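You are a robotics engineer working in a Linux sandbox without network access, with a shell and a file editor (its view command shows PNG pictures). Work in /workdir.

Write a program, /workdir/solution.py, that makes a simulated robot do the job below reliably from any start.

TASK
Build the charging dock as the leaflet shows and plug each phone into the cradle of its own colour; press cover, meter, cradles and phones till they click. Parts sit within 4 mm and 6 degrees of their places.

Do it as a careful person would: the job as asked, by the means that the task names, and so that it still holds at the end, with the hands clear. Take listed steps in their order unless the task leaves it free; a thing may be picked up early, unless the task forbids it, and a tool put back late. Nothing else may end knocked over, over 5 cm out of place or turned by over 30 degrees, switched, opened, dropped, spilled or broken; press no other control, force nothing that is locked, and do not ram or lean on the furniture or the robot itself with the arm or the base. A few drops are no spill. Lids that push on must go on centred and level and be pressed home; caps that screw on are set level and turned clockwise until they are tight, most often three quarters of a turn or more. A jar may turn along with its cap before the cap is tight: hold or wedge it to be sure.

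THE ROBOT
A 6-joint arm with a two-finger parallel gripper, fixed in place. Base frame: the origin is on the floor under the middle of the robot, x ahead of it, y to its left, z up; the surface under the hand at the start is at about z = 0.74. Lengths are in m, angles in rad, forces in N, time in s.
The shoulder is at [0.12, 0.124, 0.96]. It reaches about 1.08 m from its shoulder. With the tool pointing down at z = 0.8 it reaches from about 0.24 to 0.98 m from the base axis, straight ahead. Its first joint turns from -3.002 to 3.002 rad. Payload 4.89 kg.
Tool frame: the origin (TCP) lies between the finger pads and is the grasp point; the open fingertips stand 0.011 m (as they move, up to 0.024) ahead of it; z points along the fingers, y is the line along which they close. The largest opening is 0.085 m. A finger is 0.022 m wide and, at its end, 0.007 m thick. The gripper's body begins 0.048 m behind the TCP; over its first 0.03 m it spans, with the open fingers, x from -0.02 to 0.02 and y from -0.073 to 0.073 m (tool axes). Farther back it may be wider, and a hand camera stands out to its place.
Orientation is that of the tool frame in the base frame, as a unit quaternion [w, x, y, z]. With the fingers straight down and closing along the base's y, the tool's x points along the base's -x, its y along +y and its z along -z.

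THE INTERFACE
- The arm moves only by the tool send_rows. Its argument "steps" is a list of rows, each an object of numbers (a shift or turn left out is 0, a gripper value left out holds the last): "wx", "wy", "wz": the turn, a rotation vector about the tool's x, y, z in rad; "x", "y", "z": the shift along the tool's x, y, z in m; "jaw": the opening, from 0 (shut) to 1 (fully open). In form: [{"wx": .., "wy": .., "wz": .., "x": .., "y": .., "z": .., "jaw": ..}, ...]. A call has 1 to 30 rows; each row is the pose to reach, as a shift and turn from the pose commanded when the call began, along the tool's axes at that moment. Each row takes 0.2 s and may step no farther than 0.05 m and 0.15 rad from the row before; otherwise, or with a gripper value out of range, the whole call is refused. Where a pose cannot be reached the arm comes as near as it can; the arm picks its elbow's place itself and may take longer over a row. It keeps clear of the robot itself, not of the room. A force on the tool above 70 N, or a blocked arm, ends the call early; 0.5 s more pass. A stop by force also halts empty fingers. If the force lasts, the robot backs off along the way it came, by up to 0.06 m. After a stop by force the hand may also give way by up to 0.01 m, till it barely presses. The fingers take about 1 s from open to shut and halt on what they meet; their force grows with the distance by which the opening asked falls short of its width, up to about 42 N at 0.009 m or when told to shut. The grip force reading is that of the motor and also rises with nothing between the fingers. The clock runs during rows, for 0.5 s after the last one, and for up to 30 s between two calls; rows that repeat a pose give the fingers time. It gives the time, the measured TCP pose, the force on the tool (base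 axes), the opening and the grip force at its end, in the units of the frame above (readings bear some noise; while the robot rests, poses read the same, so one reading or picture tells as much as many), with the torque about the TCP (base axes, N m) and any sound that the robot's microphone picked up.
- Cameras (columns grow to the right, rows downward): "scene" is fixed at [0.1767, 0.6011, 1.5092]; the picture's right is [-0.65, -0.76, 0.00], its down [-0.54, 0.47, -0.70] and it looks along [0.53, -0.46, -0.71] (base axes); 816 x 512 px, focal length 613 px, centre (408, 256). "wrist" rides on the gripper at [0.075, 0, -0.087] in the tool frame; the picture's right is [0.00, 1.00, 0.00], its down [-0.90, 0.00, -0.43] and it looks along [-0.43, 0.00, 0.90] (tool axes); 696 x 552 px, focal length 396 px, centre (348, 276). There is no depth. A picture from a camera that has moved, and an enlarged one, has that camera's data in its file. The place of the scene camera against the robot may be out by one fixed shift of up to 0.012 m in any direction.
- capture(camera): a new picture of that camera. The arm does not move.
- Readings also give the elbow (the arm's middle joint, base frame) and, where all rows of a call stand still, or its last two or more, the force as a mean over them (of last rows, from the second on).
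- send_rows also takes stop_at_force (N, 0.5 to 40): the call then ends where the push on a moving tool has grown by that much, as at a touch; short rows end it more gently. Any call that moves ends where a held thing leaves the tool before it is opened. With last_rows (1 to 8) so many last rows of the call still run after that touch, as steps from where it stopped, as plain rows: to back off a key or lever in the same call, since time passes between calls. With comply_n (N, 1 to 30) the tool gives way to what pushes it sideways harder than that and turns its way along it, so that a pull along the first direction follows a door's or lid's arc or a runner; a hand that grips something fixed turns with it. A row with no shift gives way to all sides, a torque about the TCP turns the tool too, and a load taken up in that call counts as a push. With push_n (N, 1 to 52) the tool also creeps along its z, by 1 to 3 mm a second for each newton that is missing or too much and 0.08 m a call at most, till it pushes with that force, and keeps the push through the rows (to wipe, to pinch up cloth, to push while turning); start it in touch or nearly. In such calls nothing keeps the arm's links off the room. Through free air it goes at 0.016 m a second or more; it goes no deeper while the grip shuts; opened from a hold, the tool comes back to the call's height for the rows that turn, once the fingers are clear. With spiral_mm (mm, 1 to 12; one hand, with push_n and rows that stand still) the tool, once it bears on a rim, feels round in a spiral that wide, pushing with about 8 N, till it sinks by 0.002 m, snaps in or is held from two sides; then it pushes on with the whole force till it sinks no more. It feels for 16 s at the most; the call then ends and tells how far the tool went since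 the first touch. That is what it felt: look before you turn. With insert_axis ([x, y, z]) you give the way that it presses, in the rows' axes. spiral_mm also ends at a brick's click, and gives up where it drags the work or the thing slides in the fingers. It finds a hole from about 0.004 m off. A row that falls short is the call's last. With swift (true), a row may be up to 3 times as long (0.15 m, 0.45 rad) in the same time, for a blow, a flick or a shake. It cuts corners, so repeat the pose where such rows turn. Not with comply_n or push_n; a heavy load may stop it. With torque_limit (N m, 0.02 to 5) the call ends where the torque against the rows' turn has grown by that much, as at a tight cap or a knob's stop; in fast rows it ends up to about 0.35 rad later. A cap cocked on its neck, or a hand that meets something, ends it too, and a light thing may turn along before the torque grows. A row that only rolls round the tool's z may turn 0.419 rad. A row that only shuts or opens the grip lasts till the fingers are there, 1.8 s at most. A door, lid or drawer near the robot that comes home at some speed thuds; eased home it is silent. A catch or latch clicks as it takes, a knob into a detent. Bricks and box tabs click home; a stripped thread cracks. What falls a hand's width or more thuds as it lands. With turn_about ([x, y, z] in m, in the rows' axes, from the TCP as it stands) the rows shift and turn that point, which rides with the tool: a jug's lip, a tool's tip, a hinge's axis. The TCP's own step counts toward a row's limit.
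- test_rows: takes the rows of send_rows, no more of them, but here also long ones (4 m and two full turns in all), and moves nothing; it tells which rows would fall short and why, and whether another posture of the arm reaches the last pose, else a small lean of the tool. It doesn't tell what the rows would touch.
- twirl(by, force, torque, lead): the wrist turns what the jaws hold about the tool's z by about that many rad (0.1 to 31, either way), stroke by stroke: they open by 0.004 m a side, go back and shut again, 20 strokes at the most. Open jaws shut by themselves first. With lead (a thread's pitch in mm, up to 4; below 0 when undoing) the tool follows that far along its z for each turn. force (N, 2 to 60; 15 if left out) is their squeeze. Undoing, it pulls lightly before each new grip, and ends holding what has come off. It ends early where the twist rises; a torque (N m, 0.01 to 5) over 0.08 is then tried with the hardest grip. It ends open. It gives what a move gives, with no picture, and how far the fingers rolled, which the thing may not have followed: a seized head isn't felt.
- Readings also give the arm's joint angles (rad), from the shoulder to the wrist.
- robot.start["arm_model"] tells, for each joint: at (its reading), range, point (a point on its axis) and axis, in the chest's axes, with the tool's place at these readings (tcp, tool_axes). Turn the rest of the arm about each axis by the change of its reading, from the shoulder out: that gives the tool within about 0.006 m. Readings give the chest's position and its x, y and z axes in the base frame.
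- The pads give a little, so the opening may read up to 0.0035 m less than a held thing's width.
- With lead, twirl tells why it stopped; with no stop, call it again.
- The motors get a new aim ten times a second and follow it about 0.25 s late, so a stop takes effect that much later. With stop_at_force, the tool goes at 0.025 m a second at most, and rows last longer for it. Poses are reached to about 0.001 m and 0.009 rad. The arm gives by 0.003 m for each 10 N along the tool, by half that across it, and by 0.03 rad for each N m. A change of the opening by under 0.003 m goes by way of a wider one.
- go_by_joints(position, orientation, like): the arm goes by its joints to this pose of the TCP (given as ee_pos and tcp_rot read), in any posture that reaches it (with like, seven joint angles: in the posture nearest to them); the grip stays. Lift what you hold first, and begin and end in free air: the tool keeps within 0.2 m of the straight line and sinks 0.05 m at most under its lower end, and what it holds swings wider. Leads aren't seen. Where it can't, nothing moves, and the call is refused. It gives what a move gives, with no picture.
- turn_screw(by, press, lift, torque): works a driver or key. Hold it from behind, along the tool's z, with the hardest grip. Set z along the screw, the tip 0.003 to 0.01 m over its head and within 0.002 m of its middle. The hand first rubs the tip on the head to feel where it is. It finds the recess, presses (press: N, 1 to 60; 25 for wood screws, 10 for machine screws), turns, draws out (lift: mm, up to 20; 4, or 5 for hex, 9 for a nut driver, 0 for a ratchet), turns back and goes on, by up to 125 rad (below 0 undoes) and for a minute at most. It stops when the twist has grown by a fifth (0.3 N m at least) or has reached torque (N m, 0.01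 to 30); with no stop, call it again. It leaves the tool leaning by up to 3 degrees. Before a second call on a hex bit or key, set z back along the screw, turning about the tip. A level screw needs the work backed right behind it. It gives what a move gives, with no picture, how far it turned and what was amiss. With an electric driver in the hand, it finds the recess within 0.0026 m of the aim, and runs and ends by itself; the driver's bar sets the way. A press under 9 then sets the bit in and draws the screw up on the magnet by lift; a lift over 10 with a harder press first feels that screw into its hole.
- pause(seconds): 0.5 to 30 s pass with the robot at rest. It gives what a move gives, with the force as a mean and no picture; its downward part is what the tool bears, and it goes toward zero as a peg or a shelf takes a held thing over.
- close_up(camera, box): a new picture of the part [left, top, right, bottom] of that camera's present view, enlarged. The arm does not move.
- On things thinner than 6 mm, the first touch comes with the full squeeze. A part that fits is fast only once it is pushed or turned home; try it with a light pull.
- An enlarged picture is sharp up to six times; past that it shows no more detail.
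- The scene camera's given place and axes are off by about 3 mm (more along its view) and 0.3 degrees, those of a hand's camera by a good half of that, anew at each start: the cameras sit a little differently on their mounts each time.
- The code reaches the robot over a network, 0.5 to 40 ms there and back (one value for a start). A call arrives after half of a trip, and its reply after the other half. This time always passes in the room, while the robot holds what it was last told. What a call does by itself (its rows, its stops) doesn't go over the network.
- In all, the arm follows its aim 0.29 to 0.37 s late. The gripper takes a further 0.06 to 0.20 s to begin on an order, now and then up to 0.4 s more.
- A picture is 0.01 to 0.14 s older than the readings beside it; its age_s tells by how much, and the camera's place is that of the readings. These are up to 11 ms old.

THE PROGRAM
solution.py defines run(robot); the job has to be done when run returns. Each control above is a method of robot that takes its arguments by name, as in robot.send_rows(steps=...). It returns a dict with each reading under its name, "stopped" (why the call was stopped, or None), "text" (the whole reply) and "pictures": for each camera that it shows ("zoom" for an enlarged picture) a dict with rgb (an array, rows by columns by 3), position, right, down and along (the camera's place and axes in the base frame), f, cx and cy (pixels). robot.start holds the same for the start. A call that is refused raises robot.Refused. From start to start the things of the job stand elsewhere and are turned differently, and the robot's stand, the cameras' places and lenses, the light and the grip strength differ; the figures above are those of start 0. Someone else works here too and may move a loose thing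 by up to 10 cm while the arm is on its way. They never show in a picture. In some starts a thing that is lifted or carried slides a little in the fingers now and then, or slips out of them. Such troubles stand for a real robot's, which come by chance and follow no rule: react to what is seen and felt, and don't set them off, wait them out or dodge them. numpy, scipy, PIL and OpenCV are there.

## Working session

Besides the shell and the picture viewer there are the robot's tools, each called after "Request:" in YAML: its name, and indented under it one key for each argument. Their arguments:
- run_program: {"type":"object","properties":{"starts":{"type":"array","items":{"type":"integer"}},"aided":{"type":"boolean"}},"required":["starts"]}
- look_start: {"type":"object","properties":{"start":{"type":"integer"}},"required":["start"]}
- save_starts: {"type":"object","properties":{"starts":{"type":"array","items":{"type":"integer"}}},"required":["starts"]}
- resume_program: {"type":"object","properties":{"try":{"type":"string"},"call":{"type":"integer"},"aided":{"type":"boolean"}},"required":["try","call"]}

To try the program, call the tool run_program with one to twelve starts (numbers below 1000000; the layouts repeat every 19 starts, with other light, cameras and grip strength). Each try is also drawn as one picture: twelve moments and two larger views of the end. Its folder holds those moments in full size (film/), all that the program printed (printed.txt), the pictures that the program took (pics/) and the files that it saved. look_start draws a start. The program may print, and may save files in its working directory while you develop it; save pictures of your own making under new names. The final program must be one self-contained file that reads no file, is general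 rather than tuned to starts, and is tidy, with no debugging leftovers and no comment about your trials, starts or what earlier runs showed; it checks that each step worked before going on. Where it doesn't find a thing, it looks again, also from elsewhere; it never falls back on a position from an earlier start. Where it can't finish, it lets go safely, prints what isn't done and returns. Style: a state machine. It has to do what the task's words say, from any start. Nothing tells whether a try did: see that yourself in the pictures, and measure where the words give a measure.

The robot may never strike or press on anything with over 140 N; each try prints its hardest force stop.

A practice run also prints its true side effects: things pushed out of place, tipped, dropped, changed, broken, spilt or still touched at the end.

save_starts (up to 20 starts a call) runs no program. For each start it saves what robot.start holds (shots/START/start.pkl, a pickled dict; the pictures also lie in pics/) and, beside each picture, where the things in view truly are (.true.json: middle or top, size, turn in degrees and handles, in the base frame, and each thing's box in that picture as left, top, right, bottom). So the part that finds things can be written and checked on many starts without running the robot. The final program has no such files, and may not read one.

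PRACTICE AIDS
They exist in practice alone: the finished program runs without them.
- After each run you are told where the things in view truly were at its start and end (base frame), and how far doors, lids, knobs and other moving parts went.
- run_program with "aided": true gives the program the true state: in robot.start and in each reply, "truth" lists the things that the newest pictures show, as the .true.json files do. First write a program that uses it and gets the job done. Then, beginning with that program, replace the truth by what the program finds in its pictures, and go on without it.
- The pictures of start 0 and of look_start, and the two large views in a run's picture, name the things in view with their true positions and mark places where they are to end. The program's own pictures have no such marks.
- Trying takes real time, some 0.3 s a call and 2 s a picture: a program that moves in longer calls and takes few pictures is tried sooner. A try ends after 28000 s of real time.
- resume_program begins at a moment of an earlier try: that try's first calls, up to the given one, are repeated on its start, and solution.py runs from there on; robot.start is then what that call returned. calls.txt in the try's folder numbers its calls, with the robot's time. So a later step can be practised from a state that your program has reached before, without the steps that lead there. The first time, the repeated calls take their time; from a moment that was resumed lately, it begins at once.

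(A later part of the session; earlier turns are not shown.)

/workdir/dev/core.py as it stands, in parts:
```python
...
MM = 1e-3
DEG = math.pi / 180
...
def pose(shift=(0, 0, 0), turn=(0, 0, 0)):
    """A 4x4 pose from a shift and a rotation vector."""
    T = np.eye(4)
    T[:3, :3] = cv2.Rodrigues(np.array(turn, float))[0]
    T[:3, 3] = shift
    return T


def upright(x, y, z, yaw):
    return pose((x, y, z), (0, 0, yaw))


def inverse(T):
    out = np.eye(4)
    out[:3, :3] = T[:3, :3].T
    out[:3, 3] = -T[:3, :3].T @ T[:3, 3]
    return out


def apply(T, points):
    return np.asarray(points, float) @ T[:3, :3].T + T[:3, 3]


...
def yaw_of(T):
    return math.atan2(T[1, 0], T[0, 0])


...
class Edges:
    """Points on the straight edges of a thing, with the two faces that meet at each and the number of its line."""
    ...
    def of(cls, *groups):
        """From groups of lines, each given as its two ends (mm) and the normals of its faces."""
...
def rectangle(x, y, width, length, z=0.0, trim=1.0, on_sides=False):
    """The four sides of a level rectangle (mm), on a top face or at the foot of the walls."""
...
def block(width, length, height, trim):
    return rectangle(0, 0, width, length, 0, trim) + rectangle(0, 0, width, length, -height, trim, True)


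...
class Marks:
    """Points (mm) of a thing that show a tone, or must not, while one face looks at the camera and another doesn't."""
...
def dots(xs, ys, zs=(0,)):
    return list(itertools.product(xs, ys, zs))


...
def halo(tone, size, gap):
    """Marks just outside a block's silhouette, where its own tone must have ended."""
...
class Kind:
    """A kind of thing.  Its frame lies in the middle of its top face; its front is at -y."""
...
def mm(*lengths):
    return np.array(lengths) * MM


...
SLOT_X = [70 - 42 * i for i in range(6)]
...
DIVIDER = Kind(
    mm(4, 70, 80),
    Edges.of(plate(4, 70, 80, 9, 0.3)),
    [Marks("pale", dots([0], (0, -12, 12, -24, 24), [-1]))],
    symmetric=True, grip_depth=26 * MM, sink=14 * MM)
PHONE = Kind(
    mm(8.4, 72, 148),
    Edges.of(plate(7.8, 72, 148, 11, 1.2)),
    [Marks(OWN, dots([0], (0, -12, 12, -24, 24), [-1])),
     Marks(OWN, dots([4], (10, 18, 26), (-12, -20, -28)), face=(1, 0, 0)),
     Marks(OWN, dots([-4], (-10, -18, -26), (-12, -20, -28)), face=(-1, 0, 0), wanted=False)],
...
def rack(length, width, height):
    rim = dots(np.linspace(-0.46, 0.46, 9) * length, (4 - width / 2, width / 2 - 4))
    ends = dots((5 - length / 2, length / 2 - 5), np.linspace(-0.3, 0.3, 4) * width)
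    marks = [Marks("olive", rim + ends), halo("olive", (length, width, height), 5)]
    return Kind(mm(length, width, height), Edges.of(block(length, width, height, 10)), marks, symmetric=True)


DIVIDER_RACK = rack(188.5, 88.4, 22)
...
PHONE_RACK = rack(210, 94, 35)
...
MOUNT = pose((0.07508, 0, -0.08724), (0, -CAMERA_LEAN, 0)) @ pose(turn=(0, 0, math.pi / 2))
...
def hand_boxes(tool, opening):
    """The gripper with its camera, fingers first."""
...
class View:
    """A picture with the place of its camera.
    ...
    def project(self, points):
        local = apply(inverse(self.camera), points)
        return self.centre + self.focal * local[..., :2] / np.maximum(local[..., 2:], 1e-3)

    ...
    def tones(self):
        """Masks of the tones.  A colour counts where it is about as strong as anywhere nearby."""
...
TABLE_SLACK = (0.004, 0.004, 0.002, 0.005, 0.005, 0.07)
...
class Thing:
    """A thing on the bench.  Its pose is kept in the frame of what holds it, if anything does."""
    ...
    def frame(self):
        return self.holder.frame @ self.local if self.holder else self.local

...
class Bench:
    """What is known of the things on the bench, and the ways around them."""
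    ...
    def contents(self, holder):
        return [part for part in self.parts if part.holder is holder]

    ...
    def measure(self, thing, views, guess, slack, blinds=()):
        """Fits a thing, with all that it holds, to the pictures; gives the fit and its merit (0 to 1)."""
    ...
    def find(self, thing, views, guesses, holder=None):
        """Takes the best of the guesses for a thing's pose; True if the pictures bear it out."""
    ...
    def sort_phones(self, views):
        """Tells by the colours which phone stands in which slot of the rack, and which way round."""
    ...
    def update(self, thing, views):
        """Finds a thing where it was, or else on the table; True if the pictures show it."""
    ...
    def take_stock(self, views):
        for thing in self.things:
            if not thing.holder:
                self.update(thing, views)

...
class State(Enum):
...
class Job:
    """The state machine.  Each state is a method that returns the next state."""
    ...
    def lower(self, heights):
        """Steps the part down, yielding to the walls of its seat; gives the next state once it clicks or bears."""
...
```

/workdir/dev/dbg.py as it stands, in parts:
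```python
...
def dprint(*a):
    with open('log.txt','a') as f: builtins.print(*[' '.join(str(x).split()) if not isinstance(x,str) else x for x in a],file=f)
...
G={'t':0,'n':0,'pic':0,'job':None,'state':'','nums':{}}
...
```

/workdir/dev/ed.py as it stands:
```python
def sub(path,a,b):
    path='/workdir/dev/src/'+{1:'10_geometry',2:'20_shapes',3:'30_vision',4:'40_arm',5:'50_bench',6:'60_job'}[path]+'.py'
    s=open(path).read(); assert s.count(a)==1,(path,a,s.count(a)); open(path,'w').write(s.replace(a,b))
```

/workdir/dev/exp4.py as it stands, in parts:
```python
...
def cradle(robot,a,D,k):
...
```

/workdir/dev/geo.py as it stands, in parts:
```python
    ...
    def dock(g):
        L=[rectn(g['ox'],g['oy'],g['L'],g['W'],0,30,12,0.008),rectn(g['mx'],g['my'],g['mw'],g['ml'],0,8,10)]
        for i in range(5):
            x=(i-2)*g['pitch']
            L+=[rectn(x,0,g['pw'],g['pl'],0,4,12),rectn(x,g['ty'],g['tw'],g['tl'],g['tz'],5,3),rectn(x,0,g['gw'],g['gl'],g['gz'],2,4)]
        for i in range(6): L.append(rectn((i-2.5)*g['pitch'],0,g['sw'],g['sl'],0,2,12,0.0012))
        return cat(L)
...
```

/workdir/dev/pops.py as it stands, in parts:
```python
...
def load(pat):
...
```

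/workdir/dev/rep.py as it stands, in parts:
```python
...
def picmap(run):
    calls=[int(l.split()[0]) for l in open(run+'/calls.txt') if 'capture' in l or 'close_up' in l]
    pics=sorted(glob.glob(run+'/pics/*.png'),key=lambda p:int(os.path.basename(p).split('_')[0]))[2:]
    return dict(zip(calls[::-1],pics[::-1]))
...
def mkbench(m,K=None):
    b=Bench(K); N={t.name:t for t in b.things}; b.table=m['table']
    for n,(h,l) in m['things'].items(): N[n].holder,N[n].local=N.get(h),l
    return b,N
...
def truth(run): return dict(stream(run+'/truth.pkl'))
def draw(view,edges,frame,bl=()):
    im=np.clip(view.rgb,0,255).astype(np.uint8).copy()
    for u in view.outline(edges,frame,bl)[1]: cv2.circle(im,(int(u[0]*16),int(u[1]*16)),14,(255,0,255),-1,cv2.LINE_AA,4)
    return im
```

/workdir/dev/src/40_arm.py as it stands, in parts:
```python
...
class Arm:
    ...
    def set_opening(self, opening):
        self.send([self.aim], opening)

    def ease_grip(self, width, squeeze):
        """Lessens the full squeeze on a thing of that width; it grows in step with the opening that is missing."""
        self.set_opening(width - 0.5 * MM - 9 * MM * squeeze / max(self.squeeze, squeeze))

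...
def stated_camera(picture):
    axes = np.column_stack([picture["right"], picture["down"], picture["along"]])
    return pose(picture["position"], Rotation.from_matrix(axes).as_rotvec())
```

```bash
cd /workdir/dev; cat > survey2.py <<'E'
from rep import *
import json
def load2(run,calibrated=True):
    st=sorted(glob.glob(run+'/state*.pkl'),key=lambda p:int(p.split('state')[-1][:-4]))
    m=pickle.load(open(st[0],'rb')); off=np.mean(m['off'],axis=0); n0=int(st[0].split('state')[-1][:-4])
    views=[]
    for n,f in sorted(picmap(run).items()):
        if n>n0 or 'zoom' in f: break
        j=json.load(open(f[:-4]+'.json')); j['rgb']=cv2.imread(f)[...,::-1]
        s=stated_camera(j); c=pose(turn=-off[3:])@s; c[:3,3]=s[:3,3]-off[:3]; tool=c@inverse(MOUNT)
        views.append(View(j,tool@(m['mount'] if calibrated else MOUNT),hand_boxes(tool,0.085)[:9],m['white']))
    T={}
    for n,tr in truth(run).items():
        if n>n0: break
        for t in tr:
            F=upright(t['centre'][0],t['centre'][1],t['foot_top_z'][1],t['yaw']*DEG)
            L=T.setdefault(t['name'],[])
            if not any(np.linalg.norm(F[:3,3]-G[:3,3])<0.005 for G in L): L.append(F)
    return views,T,m
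E
cat > t71.py <<'E'
from survey2 import *
run='/workdir/runs/023_start71'
views,T,m=load2(run); print(list(T))
b,N=mkbench(m)
for k in T:
    if 'rack' in k or 'divider' in k: print(k,[(F[:3,3]*1000,round(yaw_of(F)/DEG)) for F in T[k]])
ims=[]
for v in views:
    c=v.project(b.divider_rack.frame[:3,3]).astype(int)
    if 0<c[0]<696 and 0<c[1]<552:
        im=draw(v,DIVIDER_RACK.edges,b.divider_rack.frame)
        im=np.pad(im,((150,150),(150,150),(0,0)))[c[1]+50:c[1]+250,c[0]+75:c[0]+225]
        t=np.pad(v.tones['olive'],150)[c[1]+50:c[1]+250,c[0]+75:c[0]+225]
        ims.append(np.vstack([cv2.resize(im,None,fx=2.5,fy=2.5,interpolation=cv2.INTER_CUBIC),cv2.resize(np.dstack([t*255]*3).astype(np.uint8),None,fx=2.5,fy=2.5)]))
cv2.imwrite('/tmp/s.png',np.hstack(ims)[...,::-1])
E
python t71.py
```

```text
['dock base', 'power module', 'divider', 'module cover', 'current meter', 'red cradle', 'red mended phone', 'yellow cradle', 'yellow mended phone', 'green cradle', 'green mended phone']
divider [(array([ 506., -126.,  826.]), -1), (array([ 542., -126.,  826.]), -1), (array([ 573., -127.,  826.]), -1), (array([ 602., -128.,  826.]), -1), (array([ 634., -129.,  827.]), -1), (array([ 666., -129.,  827.]), -1)]
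```

View /tmp/s.png

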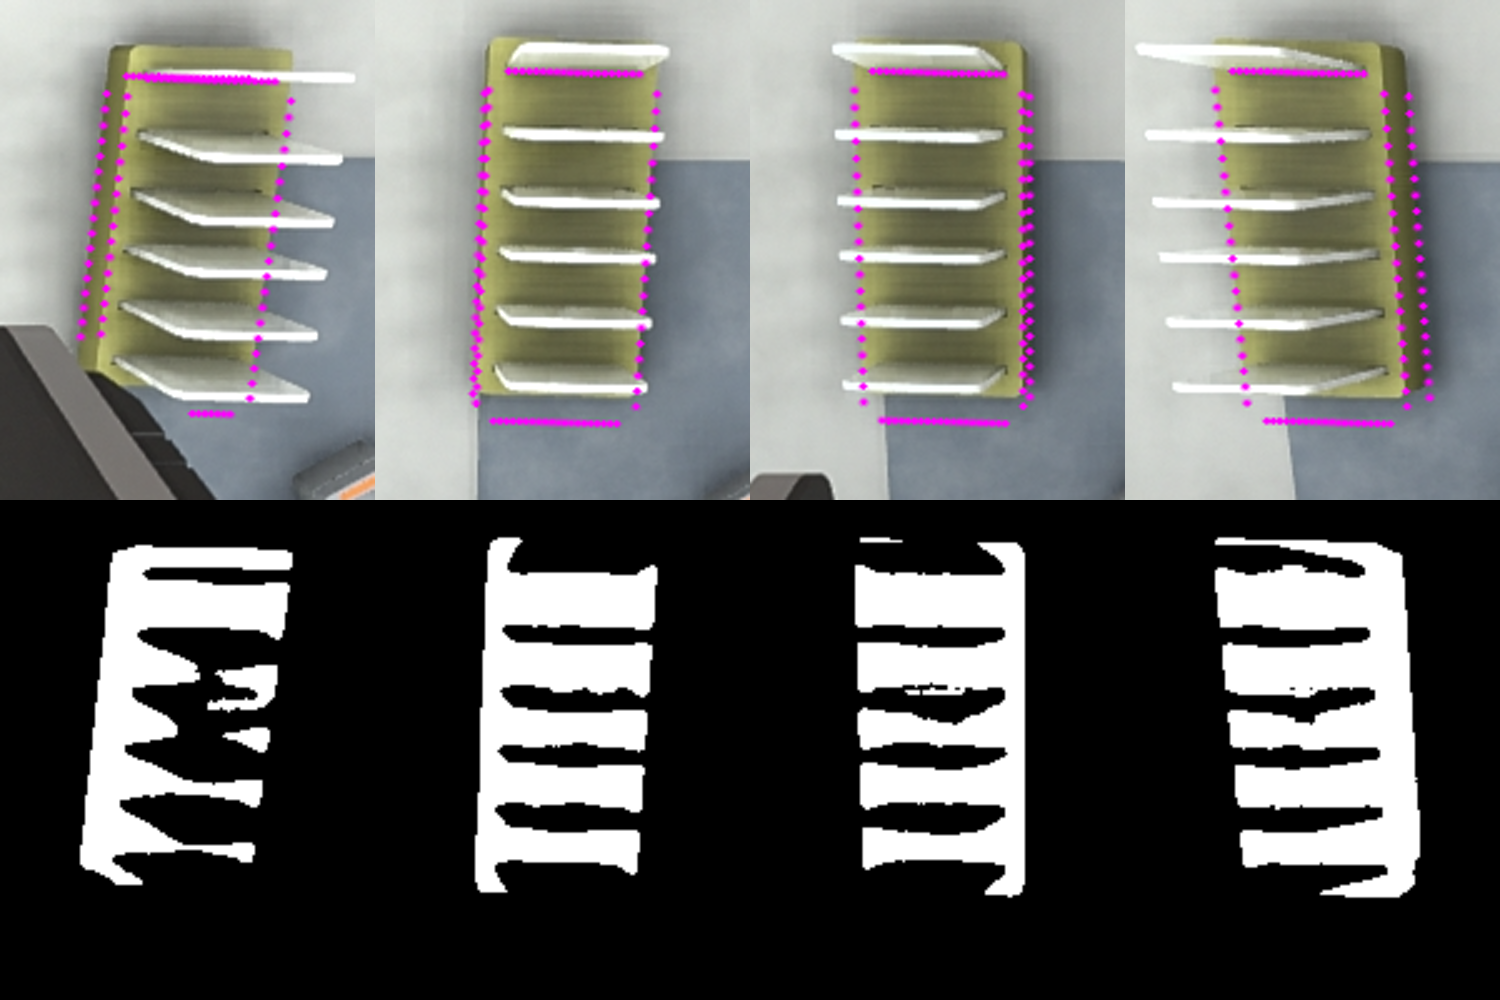

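```bash
cd /workdir/dev; cat > t_rack.py <<'E'
from survey2 import *
import sys
import core
def slots(kind,xs,w,l,length,width,height):
    kind.edges=Edges.of(block(length,width,height,10),*[rectangle(x,0,w,l) for x in xs])
if sys.argv[1]=='1':
    slots(DIVIDER_RACK,[32*(i-2.5) for i in range(6)],4.9,70.9,188.5,88.4,22)
    slots(PHONE_RACK,[40*(i-2) for i in range(5)],10,73.6,210,94,35)
for run in sorted(glob.glob('/workdir/runs/023_start*'))+sorted(glob.glob('/workdir/runs/022_start*'))[:4]:
    views,T,m=load2(run); b,N=mkbench(m)
    D=np.array([F[:3,3] for F in T['divider']])
    F=b.divider_rack.frame; e=apply(inverse(F),D.mean(0))[0] if len(D)==6 else 0
    for rack,e in((b.divider_rack,e),(b.phone_rack,0)):
        F=rack.frame@pose((e,0,0)); out=[]
        for s in (-40,-32,-24,-16,-8,0,8,16,24,32,40):
            f,mer=b.measure(rack,views,F@pose((s*MM,0,0)),TABLE_SLACK)
            out.append('%3.0f:%.2f'%(apply(inverse(F),f.frame[:3,3])[0]*1000,mer))
        print(run[-2:],rack.name[0],'%3.0f'%(e*1000),' '.join(out),flush=True)
E
export OMP_NUM_THREADS=1; (python t_rack.py 0 > /tmp/r0.txt &  python t_rack.py 1 > /tmp/r1.txt; wait); cat /tmp/r0.txt; echo; cat /tmp/r1.txt
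```

```text
65 d  -0 -46:0.35 -20:0.54 -20:0.50 -19:0.47   1:0.82   1:0.85   1:0.77   7:0.60  14:0.51  18:0.58  29:0.45
65 p   0 -31:0.44 -31:0.39 -18:0.44  -0:0.87  -0:0.96  -0:0.98  -0:0.95  22:0.41  22:0.42  23:0.52  40:0.53
66 d   0 -51:0.49 -29:0.59 -17:0.61 -17:0.53   0:0.71  -1:0.79  -1:0.72  16:0.54  16:0.64  28:0.53  45:0.35
66 p   0 -27:0.72 -26:0.69 -26:0.54 -11:0.52   0:0.84   0:0.98   0:0.86  23:0.55  26:0.56  30:0.66  27:0.72
67 d  -2 -49:0.40 -32:0.50 -17:0.56 -17:0.53   1:0.72   1:0.75   1:0.62  12:0.56  16:0.60  25:0.54  44:0.32
67 p   0 -29:0.72 -29:0.64 -29:0.66 -21:0.49   0:0.92   1:1.00   1:0.88  20:0.53  27:0.58  28:0.64  28:0.81
68 d  -1 -45:0.35 -22:0.66 -16:0.66 -17:0.63   2:0.68   1:0.84   1:0.67  12:0.50  17:0.60  18:0.62  51:0.42
68 p   0 -30:0.56 -30:0.49 -25:0.44 -13:0.42  -0:0.90  -0:0.98  -0:0.94  20:0.45  28:0.55  28:0.59  29:0.60
69 d  -1 -43:0.36 -15:0.58 -15:0.67 -15:0.60   1:0.69   1:0.83   0:0.71  16:0.57  17:0.59  17:0.56  49:0.43
69 p   0 -20:0.66 -20:0.52 -20:0.50 -19:0.49  -0:0.86  -0:0.92  -0:0.94  24:0.42  24:0.42  27:0.39  32:0.46
70 d  -0 -44:0.33 -36:0.36 -14:0.70 -16:0.54   0:0.82   0:0.88   0:0.78  15:0.61  15:0.63  33:0.48  50:0.41
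70 p   0 -48:0.50 -27:0.56 -18:0.51 -18:0.44   0:0.83   0:0.93   0:0.89   2:0.71  20:0.42  31:0.42  31:0.48
71 d -17 -41:0.43 -33:0.39 -15:0.71 -13:0.60   1:0.69   2:0.76  15:0.72  17:0.68  17:0.69  17:0.69  46:0.48
71 p   0 -42:0.48 -30:0.53 -30:0.56 -19:0.47   0:0.91   0:0.98   0:0.89  18:0.49  27:0.52  28:0.60  28:0.69
72 d   1 -45:0.43 -26:0.64 -15:0.73 -14:0.68  -1:0.84  -1:0.96  -1:0.85  18:0.79  18:0.82  18:0.76  49:0.52
72 p   0 -31:0.56 -31:0.47 -31:0.41  -0:0.67  -0:0.69  -0:0.79  -0:0.75  20:0.42  25:0.42  33:0.45  34:0.50
73 d  -0 -47:0.39 -18:0.57 -18:0.59 -17:0.55 -17:0.56   0:0.87   0:0.76   5:0.60  16:0.59  21:0.55  29:0.42
73 p   0 -30:0.34 -30:0.33 -19:0.35  -0:0.91  -0:0.92  -0:0.97  -0:0.96  25:0.42  25:0.43  25:0.44  25:0.46
74 d   1 -49:0.47 -14:0.59 -14:0.63 -14:0.65 -14:0.66  -1:0.77   0:0.67  18:0.51  17:0.67  31:0.42  38:0.35
74 p   0 -23:0.69 -22:0.58 -22:0.53 -21:0.54  -0:0.80  -0:0.83  -0:0.81  25:0.55  25:0.56  25:0.59  25:0.64
48 d  -2 -44:0.44 -32:0.57 -16:0.74 -16:0.67   2:0.82   2:0.90   2:0.76  13:0.61  17:0.67  26:0.60  36:0.45
48 p   0 -30:0.70 -30:0.65 -30:0.67 -22:0.50   0:0.91   0:0.99   0:0.89  18:0.55  27:0.58  28:0.63  28:0.80
53 d   2 -45:0.42 -26:0.58 -13:0.63 -12:0.68  -2:0.87  -2:0.94  -2:0.87  17:0.80  17:0.82  32:0.57  49:0.55
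53 p   0 -31:0.53 -31:0.44 -31:0.39  -0:0.69  -0:0.74  -0:0.82   0:0.77  20:0.42  24:0.40  34:0.45  34:0.46
57 d  -1 -49:0.44 -29:0.56 -18:0.59 -18:0.59   1:0.86   1:0.91   1:0.80   7:0.69  18:0.48  22:0.59  30:0.49
57 p   0 -34:0.42 -34:0.41  -6:0.79  -0:0.94  -0:0.94   0:0.93   0:0.93  20:0.52  20:0.51  28:0.43  29:0.44
58 d   0 -32:0.39 -26:0.52 -16:0.63 -13:0.45  -0:0.72  -0:0.85  17:0.64  17:0.60  17:0.62  34:0.52  50:0.46
58 p   0 -30:0.66 -30:0.56 -30:0.51 -15:0.50  -0:0.89  -0:0.94  -0:0.89  23:0.61  23:0.63  27:0.61  46:0.64

65 d  -0 -29:0.51 -33:0.52 -18:0.41 -19:0.45   0:0.67  -0:0.84   0:0.73   5:0.68   4:0.63  27:0.44  31:0.45
65 p   0 -40:0.45 -40:0.38 -18:0.37 -20:0.34  -0:0.91  -0:0.99  -0:0.88  22:0.36  23:0.35  39:0.52  40:0.61
66 d   0 -33:0.40 -33:0.55 -28:0.47 -28:0.46  -1:0.59  -1:0.84  -0:0.62  -0:0.52  31:0.38  31:0.52  32:0.43
66 p   0 -40:0.54 -30:0.52 -30:0.38  -4:0.40   0:0.66   0:0.85   0:0.71   0:0.55  30:0.48  30:0.51  40:0.50
67 d  -2 -32:0.44 -32:0.51 -32:0.39  -0:0.52  -0:0.63  -0:0.69  -0:0.55  -0:0.52  32:0.37  32:0.44  32:0.38
67 p   0 -39:0.52 -30:0.46 -29:0.51  -9:0.47   1:0.78   1:0.89   1:0.79   1:0.66  28:0.43  31:0.42  41:0.55
68 d  -1 -31:0.44 -31:0.52 -31:0.42   1:0.56   1:0.65   1:0.84   1:0.61   5:0.53  27:0.45  33:0.52  33:0.43
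68 p   0 -40:0.51 -40:0.46 -30:0.37 -20:0.36  -0:0.81  -0:0.97  -0:0.94  -0:0.74  30:0.52  41:0.47  40:0.60
69 d  -1 -31:0.40 -31:0.44 -27:0.44 -27:0.39   1:0.59   1:0.74   1:0.55   1:0.52  28:0.42  33:0.46  33:0.43
69 p   0 -40:0.45 -39:0.42 -20:0.39 -20:0.36  -0:0.79   0:0.93   0:0.95   0:0.70  24:0.31  33:0.39  40:0.44
70 d  -0 -33:0.42 -32:0.41 -16:0.40 -17:0.39  -0:0.66   1:0.72  -0:0.58  15:0.42  14:0.42  33:0.49  36:0.41
70 p   0 -39:0.50 -30:0.43 -29:0.42   1:0.57   1:0.68   1:0.79   1:0.74   1:0.63  31:0.35  31:0.37  41:0.46
71 d -17 -29:0.45 -30:0.49 -29:0.44 -29:0.41   2:0.58   2:0.71   2:0.61   3:0.51  35:0.47  34:0.55  34:0.51
71 p   0 -39:0.51 -38:0.49 -30:0.47   0:0.66   0:0.83   0:0.90   0:0.78  10:0.46  30:0.42  41:0.48  40:0.52
72 d   1 -32:0.49 -32:0.51 -27:0.53  -0:0.64  -1:0.72  -0:0.85  -0:0.73  -0:0.64  32:0.50  32:0.56  32:0.51
72 p   0 -40:0.49 -37:0.37 -37:0.33 -20:0.32  -0:0.66  -0:0.88  -0:0.83  -0:0.68  30:0.42  33:0.38  40:0.59
73 d  -0 -47:0.31 -33:0.47 -18:0.38 -18:0.47  -0:0.57  -0:0.78   0:0.66  16:0.32  17:0.43  32:0.39  32:0.35
73 p   0 -40:0.38 -40:0.35 -19:0.32 -20:0.34  -0:0.88   0:0.98   0:0.94   0:0.79  25:0.39  25:0.37  41:0.45
74 d   1 -37:0.39 -32:0.49 -13:0.34 -13:0.42  -1:0.55  -1:0.70  -1:0.59  26:0.37  16:0.44  32:0.41  31:0.39
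74 p   0 -40:0.49 -40:0.52 -22:0.41 -20:0.43  -0:0.75   0:0.85   0:0.85   0:0.68  29:0.57  40:0.51  40:0.63
48 d  -2 -31:0.48 -31:0.60 -27:0.58  -3:0.46   1:0.66   1:0.85   1:0.63   1:0.55  33:0.38  33:0.51  33:0.39
48 p   0 -40:0.51 -30:0.49 -30:0.56 -10:0.47   0:0.78   0:0.85   0:0.78  18:0.45  28:0.46  30:0.47  40:0.52
53 d   2 -32:0.49 -32:0.52 -27:0.51  -0:0.67  -0:0.74  -1:0.85  -0:0.74  -0:0.64  32:0.53  31:0.56  31:0.52
53 p   0 -40:0.49 -30:0.44 -31:0.32 -20:0.33  -0:0.68  -0:0.91  -0:0.86  -0:0.71  24:0.28  33:0.40  40:0.58
57 d  -1 -29:0.55 -32:0.59 -29:0.56 -18:0.52  -0:0.68   0:0.83   1:0.74   4:0.63  18:0.46  32:0.44  31:0.49
57 p   0 -34:0.42 -32:0.42 -17:0.46   0:0.86   0:0.90   0:0.94   1:0.95   1:0.79  20:0.40  29:0.36  41:0.43
58 d   0 -29:0.42 -28:0.47 -29:0.41 -17:0.37  -0:0.66   1:0.69  -0:0.56  17:0.51  17:0.44  34:0.53  49:0.39
58 p   0 -40:0.54 -40:0.49 -30:0.39  -7:0.59  -0:0.80  -0:0.92  -0:0.88  29:0.48  29:0.51  40:0.48  40:0.63
```

```bash
cd /workdir/dev; cp -r src src_v3; cat ed.py e2.py exp8.py press.sh pops.py summ.py mk.sh; python - <<'E'
from ed import sub
sub(2,'''def rack(length, width, height):
    rim = dots(np.linspace(-0.46, 0.46, 9) * length, (4 - width / 2, width / 2 - 4))
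    ends = dots((5 - length / 2, length / 2 - 5), np.linspace(-0.3, 0.3, 4) * width)
    marks = [Marks("olive", rim + ends), halo("olive", (length, width, height), 5)]
    return Kind(mm(length, width, height), Edges.of(block(length, width, height, 10)), marks, symmetric=True)


DIVIDER_RACK = rack(188.5, 88.4, 22)
DIVIDER_SLOTS = [pose(mm(32 * (i - 2.5), 0, 63)) for i in range(6)]
PHONE_RACK = rack(210, 94, 35)
PHONE_SLOTS = [pose(mm(40 * (i - 2), 0, 119)) for i in range(5)]
''','''def rack(length, width, height, slot_xs, slot_size):
    edges = Edges.of(block(length, width, height, 10), *[rectangle(x, 0, *slot_size) for x in slot_xs])
    rim = dots(np.linspace(-0.46, 0.46, 9) * length, (4 - width / 2, width / 2 - 4))
    ends = dots((5 - length / 2, length / 2 - 5), np.linspace(-0.3, 0.3, 4) * width)
    marks = [Marks("olive", rim + ends), halo("olive", (length, width, height), 5)]
    return Kind(mm(length, width, height), edges, marks, symmetric=True, least_merit=0.45)


DIVIDER_RACK_X = [32 * (i - 2.5) for i in range(6)]
PHONE_RACK_X = [40 * (i - 2) for i in range(5)]
DIVIDER_RACK = rack(188.5, 88.4, 22, DIVIDER_RACK_X, (4.9, 70.9))
PHONE_RACK = rack(210, 94, 35, PHONE_RACK_X, (10, 73.6))
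''')
sub(5,'''        self.dividers = [Thing(f"divider {k + 1}", DIVIDER, None, self.dock, mm(x, 0, 66), self.divider_rack, slot)
                         for k, (x, slot) in enumerate(zip(SLOT_X, DIVIDER_SLOTS))]
        self.phones = [Thing(f"{cradle.colour} phone", PHONE, cradle.colour, cradle, cradle.seat + mm(0, 0, 128),
                             self.phone_rack, slot) for cradle, slot in zip(cradles, PHONE_SLOTS)]
        self.parts = [module, cover, meter, *cradles, *self.dividers, *self.phones]
''','''        dividers = [Thing(f"divider {k + 1}", DIVIDER, None, self.dock, mm(x, 0, 66), self.divider_rack,
                          pose(mm(rack_x, 0, 63))) for k, (x, rack_x) in enumerate(zip(SLOT_X, DIVIDER_RACK_X))]
        self.phones = [Thing(f"{cradle.colour} phone", PHONE, cradle.colour, cradle, cradle.seat + mm(0, 0, 128),
                             self.phone_rack, pose(mm(rack_x, 0, 119))) for cradle, rack_x in zip(cradles, PHONE_RACK_X)]
        self.parts = [module, cover, meter, *cradles, *dividers, *self.phones]
''')
sub(5,'''        if found and thing is self.phone_rack and self.contents(thing):
            self.sort_phones(views)
        return found
''','''        if found and thing in (self.phone_rack, self.divider_rack):
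            # A row of slots also matches when it is slid along itself.
            self.find(thing, views, [thing.frame @ pose(mm(slide, 0, 0)) for slide in (0, 18, -18, 36, -36)])
        if found and thing is self.phone_rack and self.contents(thing):
            self.sort_phones(views)
        return found
''')
sub(5,'''            return True
        return self.update(part, views) or not part.holder''','''            return True
        if part.holder:
            self.update(part.holder, views)
        return self.update(part, views) or not part.holder''')
E
grep -n "\.dividers" *.py src/*.py | head; sh mk.sh; cat > t_stock2.py <<'E'
from survey2 import *
import sys,time
for run in sys.argv[1:]:
    v0,T,m=load2(run,False); views,_,_=load2(run); ref,RN=mkbench(m); b=Bench(None); t0=time.time()
    b.take_stock(v0); first={t.name:t.frame for t in b.things if t.known}; b.table=m['table']; b.take_stock(views)
    line=f'{run[-2:]} ({time.time()-t0:.0f}s) missing {[t.name for t in b.things if not t.known]}'
    D=np.array([F[:3,3] for F in T['divider']])
    for F in (first.get('divider rack'),b.divider_rack.frame): line+=' %s'%(apply(inverse(F),D.mean(0))[:2]*1000 if F is not None else None)
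    for t in b.things:
        if t.known and RN[t.name].known and not t.name.startswith('divider'):
            e=np.linalg.norm((t.frame-RN[t.name].frame)[:3,3])*1000
            if e>4: line+=f' DIFF {t.name} {e:.0f}'
    print(line,flush=True)
E
export OMP_NUM_THREADS=1; (timeout 560 python t_stock2.py /workdir/runs/023_start* > /tmp/r0.txt &  timeout 560 python t_stock2.py /workdir/runs/022_start* > /tmp/r1.txt; wait); cat /tmp/r0.txt /tmp/r1.txt
```

```text
def sub(path,a,b):
    path='/workdir/dev/src/'+{1:'10_geometry',2:'20_shapes',3:'30_vision',4:'40_arm',5:'50_bench',6:'60_job'}[path]+'.py'
    s=open(path).read(); assert s.count(a)==1,(path,a,s.count(a)); open(path,'w').write(s.replace(a,b))
from ed import sub
import re
def between(n,a,b,new):
    path='/workdir/dev/src/'+{1:'10_geometry',2:'20_shapes',3:'30_vision',4:'40_arm',5:'50_bench',6:'60_job'}[n]+'.py'
    s=open(path).read(); i=s.index(a); j=s.index(b,i); open(path,'w').write(s[:i]+new+s[j:])
if __name__=='__main__':
  sub(4,'''        self.opening = reply["grip_width"]
''','''        self.opening, self.squeeze = reply["grip_width"], reply["gripper_force"]
''')
  sub(4,'''    def window(self, points):''','''    def ease_grip(self, width, squeeze):
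        """Lessens the full squeeze on a thing of that width; it grows in step with the opening that is missing."""
        self.set_opening(width - 9 * MM * squeeze / max(self.squeeze, squeeze))

    def window(self, points):''')
  between(5,'    def search(self, thing, views):','    def sort_phones','''    def find(self, thing, views, guesses, holder=None):
        """Takes the best of the guesses for a thing's pose; True if the pictures bear it out."""
        tries = [self.measure(thing, views, guess, SLOT_SLACK if holder else TABLE_SLACK) for guess in guesses]
        fit, merit = max(tries, key=lambda outcome: outcome[1], default=(None, 0))
        if merit > thing.kind.least_merit:
            flipped = thing.kind.symmetric and thing.known and fit.frame[:3, 0] @ thing.frame[:3, 0] < 0
            thing.put(fit.frame @ HALF_TURN if flipped else fit.frame, holder)
        return merit > thing.kind.least_merit

    def search(self, thing, views, level):
        """Looks all over the pictures for a thing that stands at that level; True if they show it."""
        kind, others = thing.kind, self.boxes(thing, *self.contents(thing))
        rest = pose((0, 0, level + kind.height))
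        guesses = [guess for view in views for guess in sightings(view, kind, thing.colour, rest, others)
                   if all(box.distance(guess[:3, 3] - UP * kind.height / 2) > 0 for box in others)]
        guesses = np.reshape(guesses, (-1, 4, 4))
        order = np.argsort(-likeness(views, kind, thing.colour, guesses, others)) if len(guesses) else []
        return self.find(thing, views, guesses[order[:6]])

''')
  between(5,'    def update(self, thing, views):','    def take_stock','''    def update(self, thing, views):
        """Finds a thing where it was, or else on the table; True if the pictures show it."""
        if thing.holder is self.phone_rack:
            self.sort_phones(views)
        found = (thing.known and self.find(thing, views, [thing.frame], thing.holder)
                 or self.search(thing, views, self.table))
        if found and thing is self.phone_rack and self.contents(thing):
            self.sort_phones(views)
        return found

    def recover(self, part, views):
        """Finds a part that may have fallen: also in its seat, or on top of the dock."""
        return (self.find(part, views, [self.place_of(part)], self.dock) or self.update(part, views)
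                or self.search(part, views, self.dock.frame[2, 3]))

''')
_press=Job.press
def _xp(s):
    arm,kind=s.arm,s.part.kind
    if kind not in(PHONE,METER): return _press(s)
    G['state']='PRESS'; var=('fast','light','touch')[(s.bench.parts.index(s.part)+int(s.bench.dock.frame[0,3]*100))%3]
    dprint('[%d t=%.0f] PRESS'%(G['n']-1,G['t']),var); snaps=arm.sounds['snap']; pops=arm.sounds['pop']
    lever=math.dist(apply(s.grip.hold,(0,0,-kind.height)),(0,0,0)); give=0.7*(0.15*MM+0.03*lever**2)
    def res(r):
        dprint('  RESULT',s.part.name.split()[-1],var,'snap',arm.sounds['snap']-snaps,'pop',arm.sounds['pop']-pops,arm.force); return r
    for h in np.arange(kind.sink-3.5*MM,2*MM,-4*MM):
        arm.move(s.tool_over(h),rest=2)
        if arm.force[2]-s.weight>9 and s.foot()[2]>kind.sink/2+MM: return State.AIM
        side=(arm.force@s.bench.dock.frame[:3,:3])[:2]; s.trim=s.trim+give*(side-np.clip(side,-.5,.5))
    if arm.sounds['snap']>snaps: return res(State.RELEASE)
    if var=='fast':
        h=-5*MM if kind is PHONE else -3*MM
        arm.move(s.tool_over(h),rest=1)
    elif var=='touch':
        for h in np.arange(3,-6,-.8)*MM:
            arm.move(s.tool_over(h),rest=3)
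            if arm.sounds['snap']>snaps: var='touch-early'; break
            if arm.force[2]-s.weight>1.2: h-=6*MM; arm.move(s.tool_over(h),rest=1); break
    else:
        arm.set_opening(arm.opening-2*MM); dprint('  light %.1f F %.1f'%(arm.opening*1000,arm.reply['gripper_force'])); h=2.5*MM
    for h in np.arange(h-1.5*MM,-12*MM,-1.5*MM):
        if arm.sounds['snap']>snaps or arm.force[2]-s.weight>18: break
        arm.move(s.tool_over(h),rest=2)
    return res(State.RELEASE)
Job.press=_xp
cd /workdir/runs; for f in $1_*/log.txt; do awk '/ grip [0-9]/{if(a){l=l"F"$4; a=0; p=1}} /^  asked/{l=(p?l"+":""); a=1; n=0} /^  cmd/{n++} /pop/{l=l"POP"} /LOCATE/{p=0} /CHECK/{if(p)printf "%s/%d ", l, n; p=0} END{print substr(FILENAME,10,3)}' $f; done
import re,glob,sys,numpy as np,collections
np.set_printoptions(suppress=True,precision=2,linewidth=200)
def load(pat):
  rows=[]
  for f in sorted(glob.glob('/workdir/runs/'+pat+'_start*/log.txt')):
    part=None; cm=[]; pop=0; F=None; light=False; firm=False; var=''
    for l in open(f):
        m=re.match(r'\[\d+ t=\d+\] (\w+) ?(.*)',l)
        if m:
            st=m.group(1)
            if st=='LOCATE': part=m.group(2).strip()
            if st=='PRESS': var=m.group(2).strip()
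            if st=='AIM': cm=[]; pop=0; light=False; firm=False; n=0
            if st=='CHECK' and 'phone' in part and light and not firm and len(cm)>1: rows.append(dict(pop=pop,run=f.split('/')[3],part=part[:3],F=F,n=n,a=cm[-2],b=cm[-1],var=var))
        elif l.startswith('  cmd'):
            v=np.array([float(x) for x in re.findall(r'-?\d+\.?\d*',l)]); cm.append(v); n+=1
        elif l.startswith('  asked'): light='ask'; n=0
        elif l.startswith('  light'): light=True; F=float(l.split()[3]); n=0
        elif l.startswith('  grip') and 'yaw' not in l:
            if light=='ask': light=True; F=float(l.split()[3])
            elif light: firm=True
        elif 'pop' in l and '>>' in l: pop=1
  return rows
if __name__=='__main__':
  rows=load(sys.argv[1])
  tcp=lambda v:np.array([v[3]+v[7]*.135,v[4]-v[6]*.135,v[5]])
  for p in (1,0):
    R=[r for r in rows if r['pop']==p]
    D=np.array([np.r_[tcp(r['b'])-tcp(r['a']),r['b'][6:9]-r['a'][6:9],r['b'][9:],r['b'][:2]-r['a'][:2],r['b'][3:5],r['b'][6:8]] for r in R])
    print(p,len(R),'rms dTCP,drot,F,dcmd,foot,rot',np.sqrt((D**2).mean(0)))
    if p: print(D[:,:9])
import re,glob,sys,collections
for r in sys.argv[1:]:
  for f in sorted(glob.glob(f'../runs/{r}_start*/log.txt')):
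    C=collections.OrderedDict(); part='-'
    for l in open(f):
        m=re.match(r'\[\d+ t=\d+\] (\w+) ?(.*)',l)
        if m:
            if m.group(1)=='LOCATE': part=m.group(2).strip()
            C.setdefault(part,collections.Counter())[m.group(1)]+=1
        elif '>>' in l:
            for k in('pop','STOPPED','out of reach','thud','left the','slid','slip'):
                if k in l: C[part][k]+=l.count(k)
        elif 'REFUSED' in l: C[part]['REFUSED']+=1
    out=[]
    for p,c in C.items():
        x=[f'{k[:4]}{v}' for k,v in c.items() if (v>1 and k not in('PRESS','INSERT') and not(k=='LOCATE' and v==2)) or k in('SEARCH','PARK','MEND','pop','STOPPED','out of reach','thud','REFUSED') or(k=='SURVEY' and p!='-')]
        if x: out.append(''.join(w[:3] for w in p.split())+':'+','.join(x))
    print(f.split('/')[2],' '.join(out))
cd /workdir/dev; cat src/*.py > core.py; cat core.py dbg.py "$@" > ../solution.py; python -m py_compile ../solution.py
core.py:831:        self.dividers = [Thing(f"divider {k + 1}", DIVIDER, None, self.dock, mm(x, 0, 66), self.divider_rack, slot)
core.py:835:        self.parts = [module, cover, meter, *cradles, *self.dividers, *self.phones]
65 (53s) missing [] [ 0.5 -1. ] [0.1 0.3]
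66 (53s) missing [] [ 0.2 -2.2] [0.7 0. ]
67 (48s) missing [] [-2.4  0.1] [-1.  -1.7]
68 (51s) missing [] [-0.4 -2.2] [-0.2  0.1]
69 (44s) missing [] [2.6 1. ] [-0.6 -0.5]
70 (42s) missing [] [-0.3 -0.9] [-0.4 -0.7]
71 (38s) missing [] [-0.4  0.9] [ 1.2 -0.2]
72 (37s) missing [] [-1.8  2.5] [ 0.3 -0.1]
73 (38s) missing [] [-0.9 -0.5] [-0.6  0.9]
74 (38s) missing [] [-1.4  1.2] [0.5 0.6]
48 (60s) missing [] [-1.1 -2.2] [-0.9 -0.2]
53 (51s) missing [] [0.7 0.8] [0.3 0.4]
57 (43s) missing [] [0.6 1.3] [-0.7  0.4]
58 (48s) missing [] [-1.7 -2.6] [-0.4 -0.7]
59 (44s) missing [] [-0.5  1.1] [-0.6  0.2]
60 (34s) missing [] [0.3 1.6] [1.9 0.1]
61 (71s) missing [] [-1.9 -0.9] [-0.8 -0.3]
62 (37s) missing [] [-1.6 -0.3] [-0.3 -1. ]
63 (34s) missing [] [1.8 1.6] [-0.2  0.1]
64 (33s) missing [] [1.3 2.8] [-0.8  1.1]
```

```bash
cd /workdir/dev; grep -n "slide in" src/50_bench.py; cat > exp9.py <<'E'
def _xp(s):
    arm=s.arm; G['state']='PRESS'
    var=('slow','frozen')[(s.bench.parts.index(s.part)+int(s.bench.dock.frame[0,3]*100))%2]
    dprint('[%d t=%.0f] PRESS'%(G['n']-1,G['t']),var)
    if not s.part.base.kind.clicks: return s.lower(np.arange(1,-20,-1.5)*MM) or State.ALIGN
    heights=iter(np.arange(3,-20,-1.0)*MM)
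    for squeeze,n in ((4,8),(6,5)):
        arm.ease_grip(s.grip.width,squeeze)
        for h in itertools.islice(heights,n):
            trim=s.trim; r=s.lower([h])
            if r is State.RELEASE: return r
            if r: break
            if var=='frozen': s.trim=trim
        arm.set_opening(0)
    return s.lower(heights) or State.ALIGN
Job.press=_xp
E
sh mk.sh exp9.py
```

```text
161:            self.find(thing, views, [thing.frame @ pose(mm(slide, 0, 0)) for slide in (0, 18, -18, 36, -36)])
```

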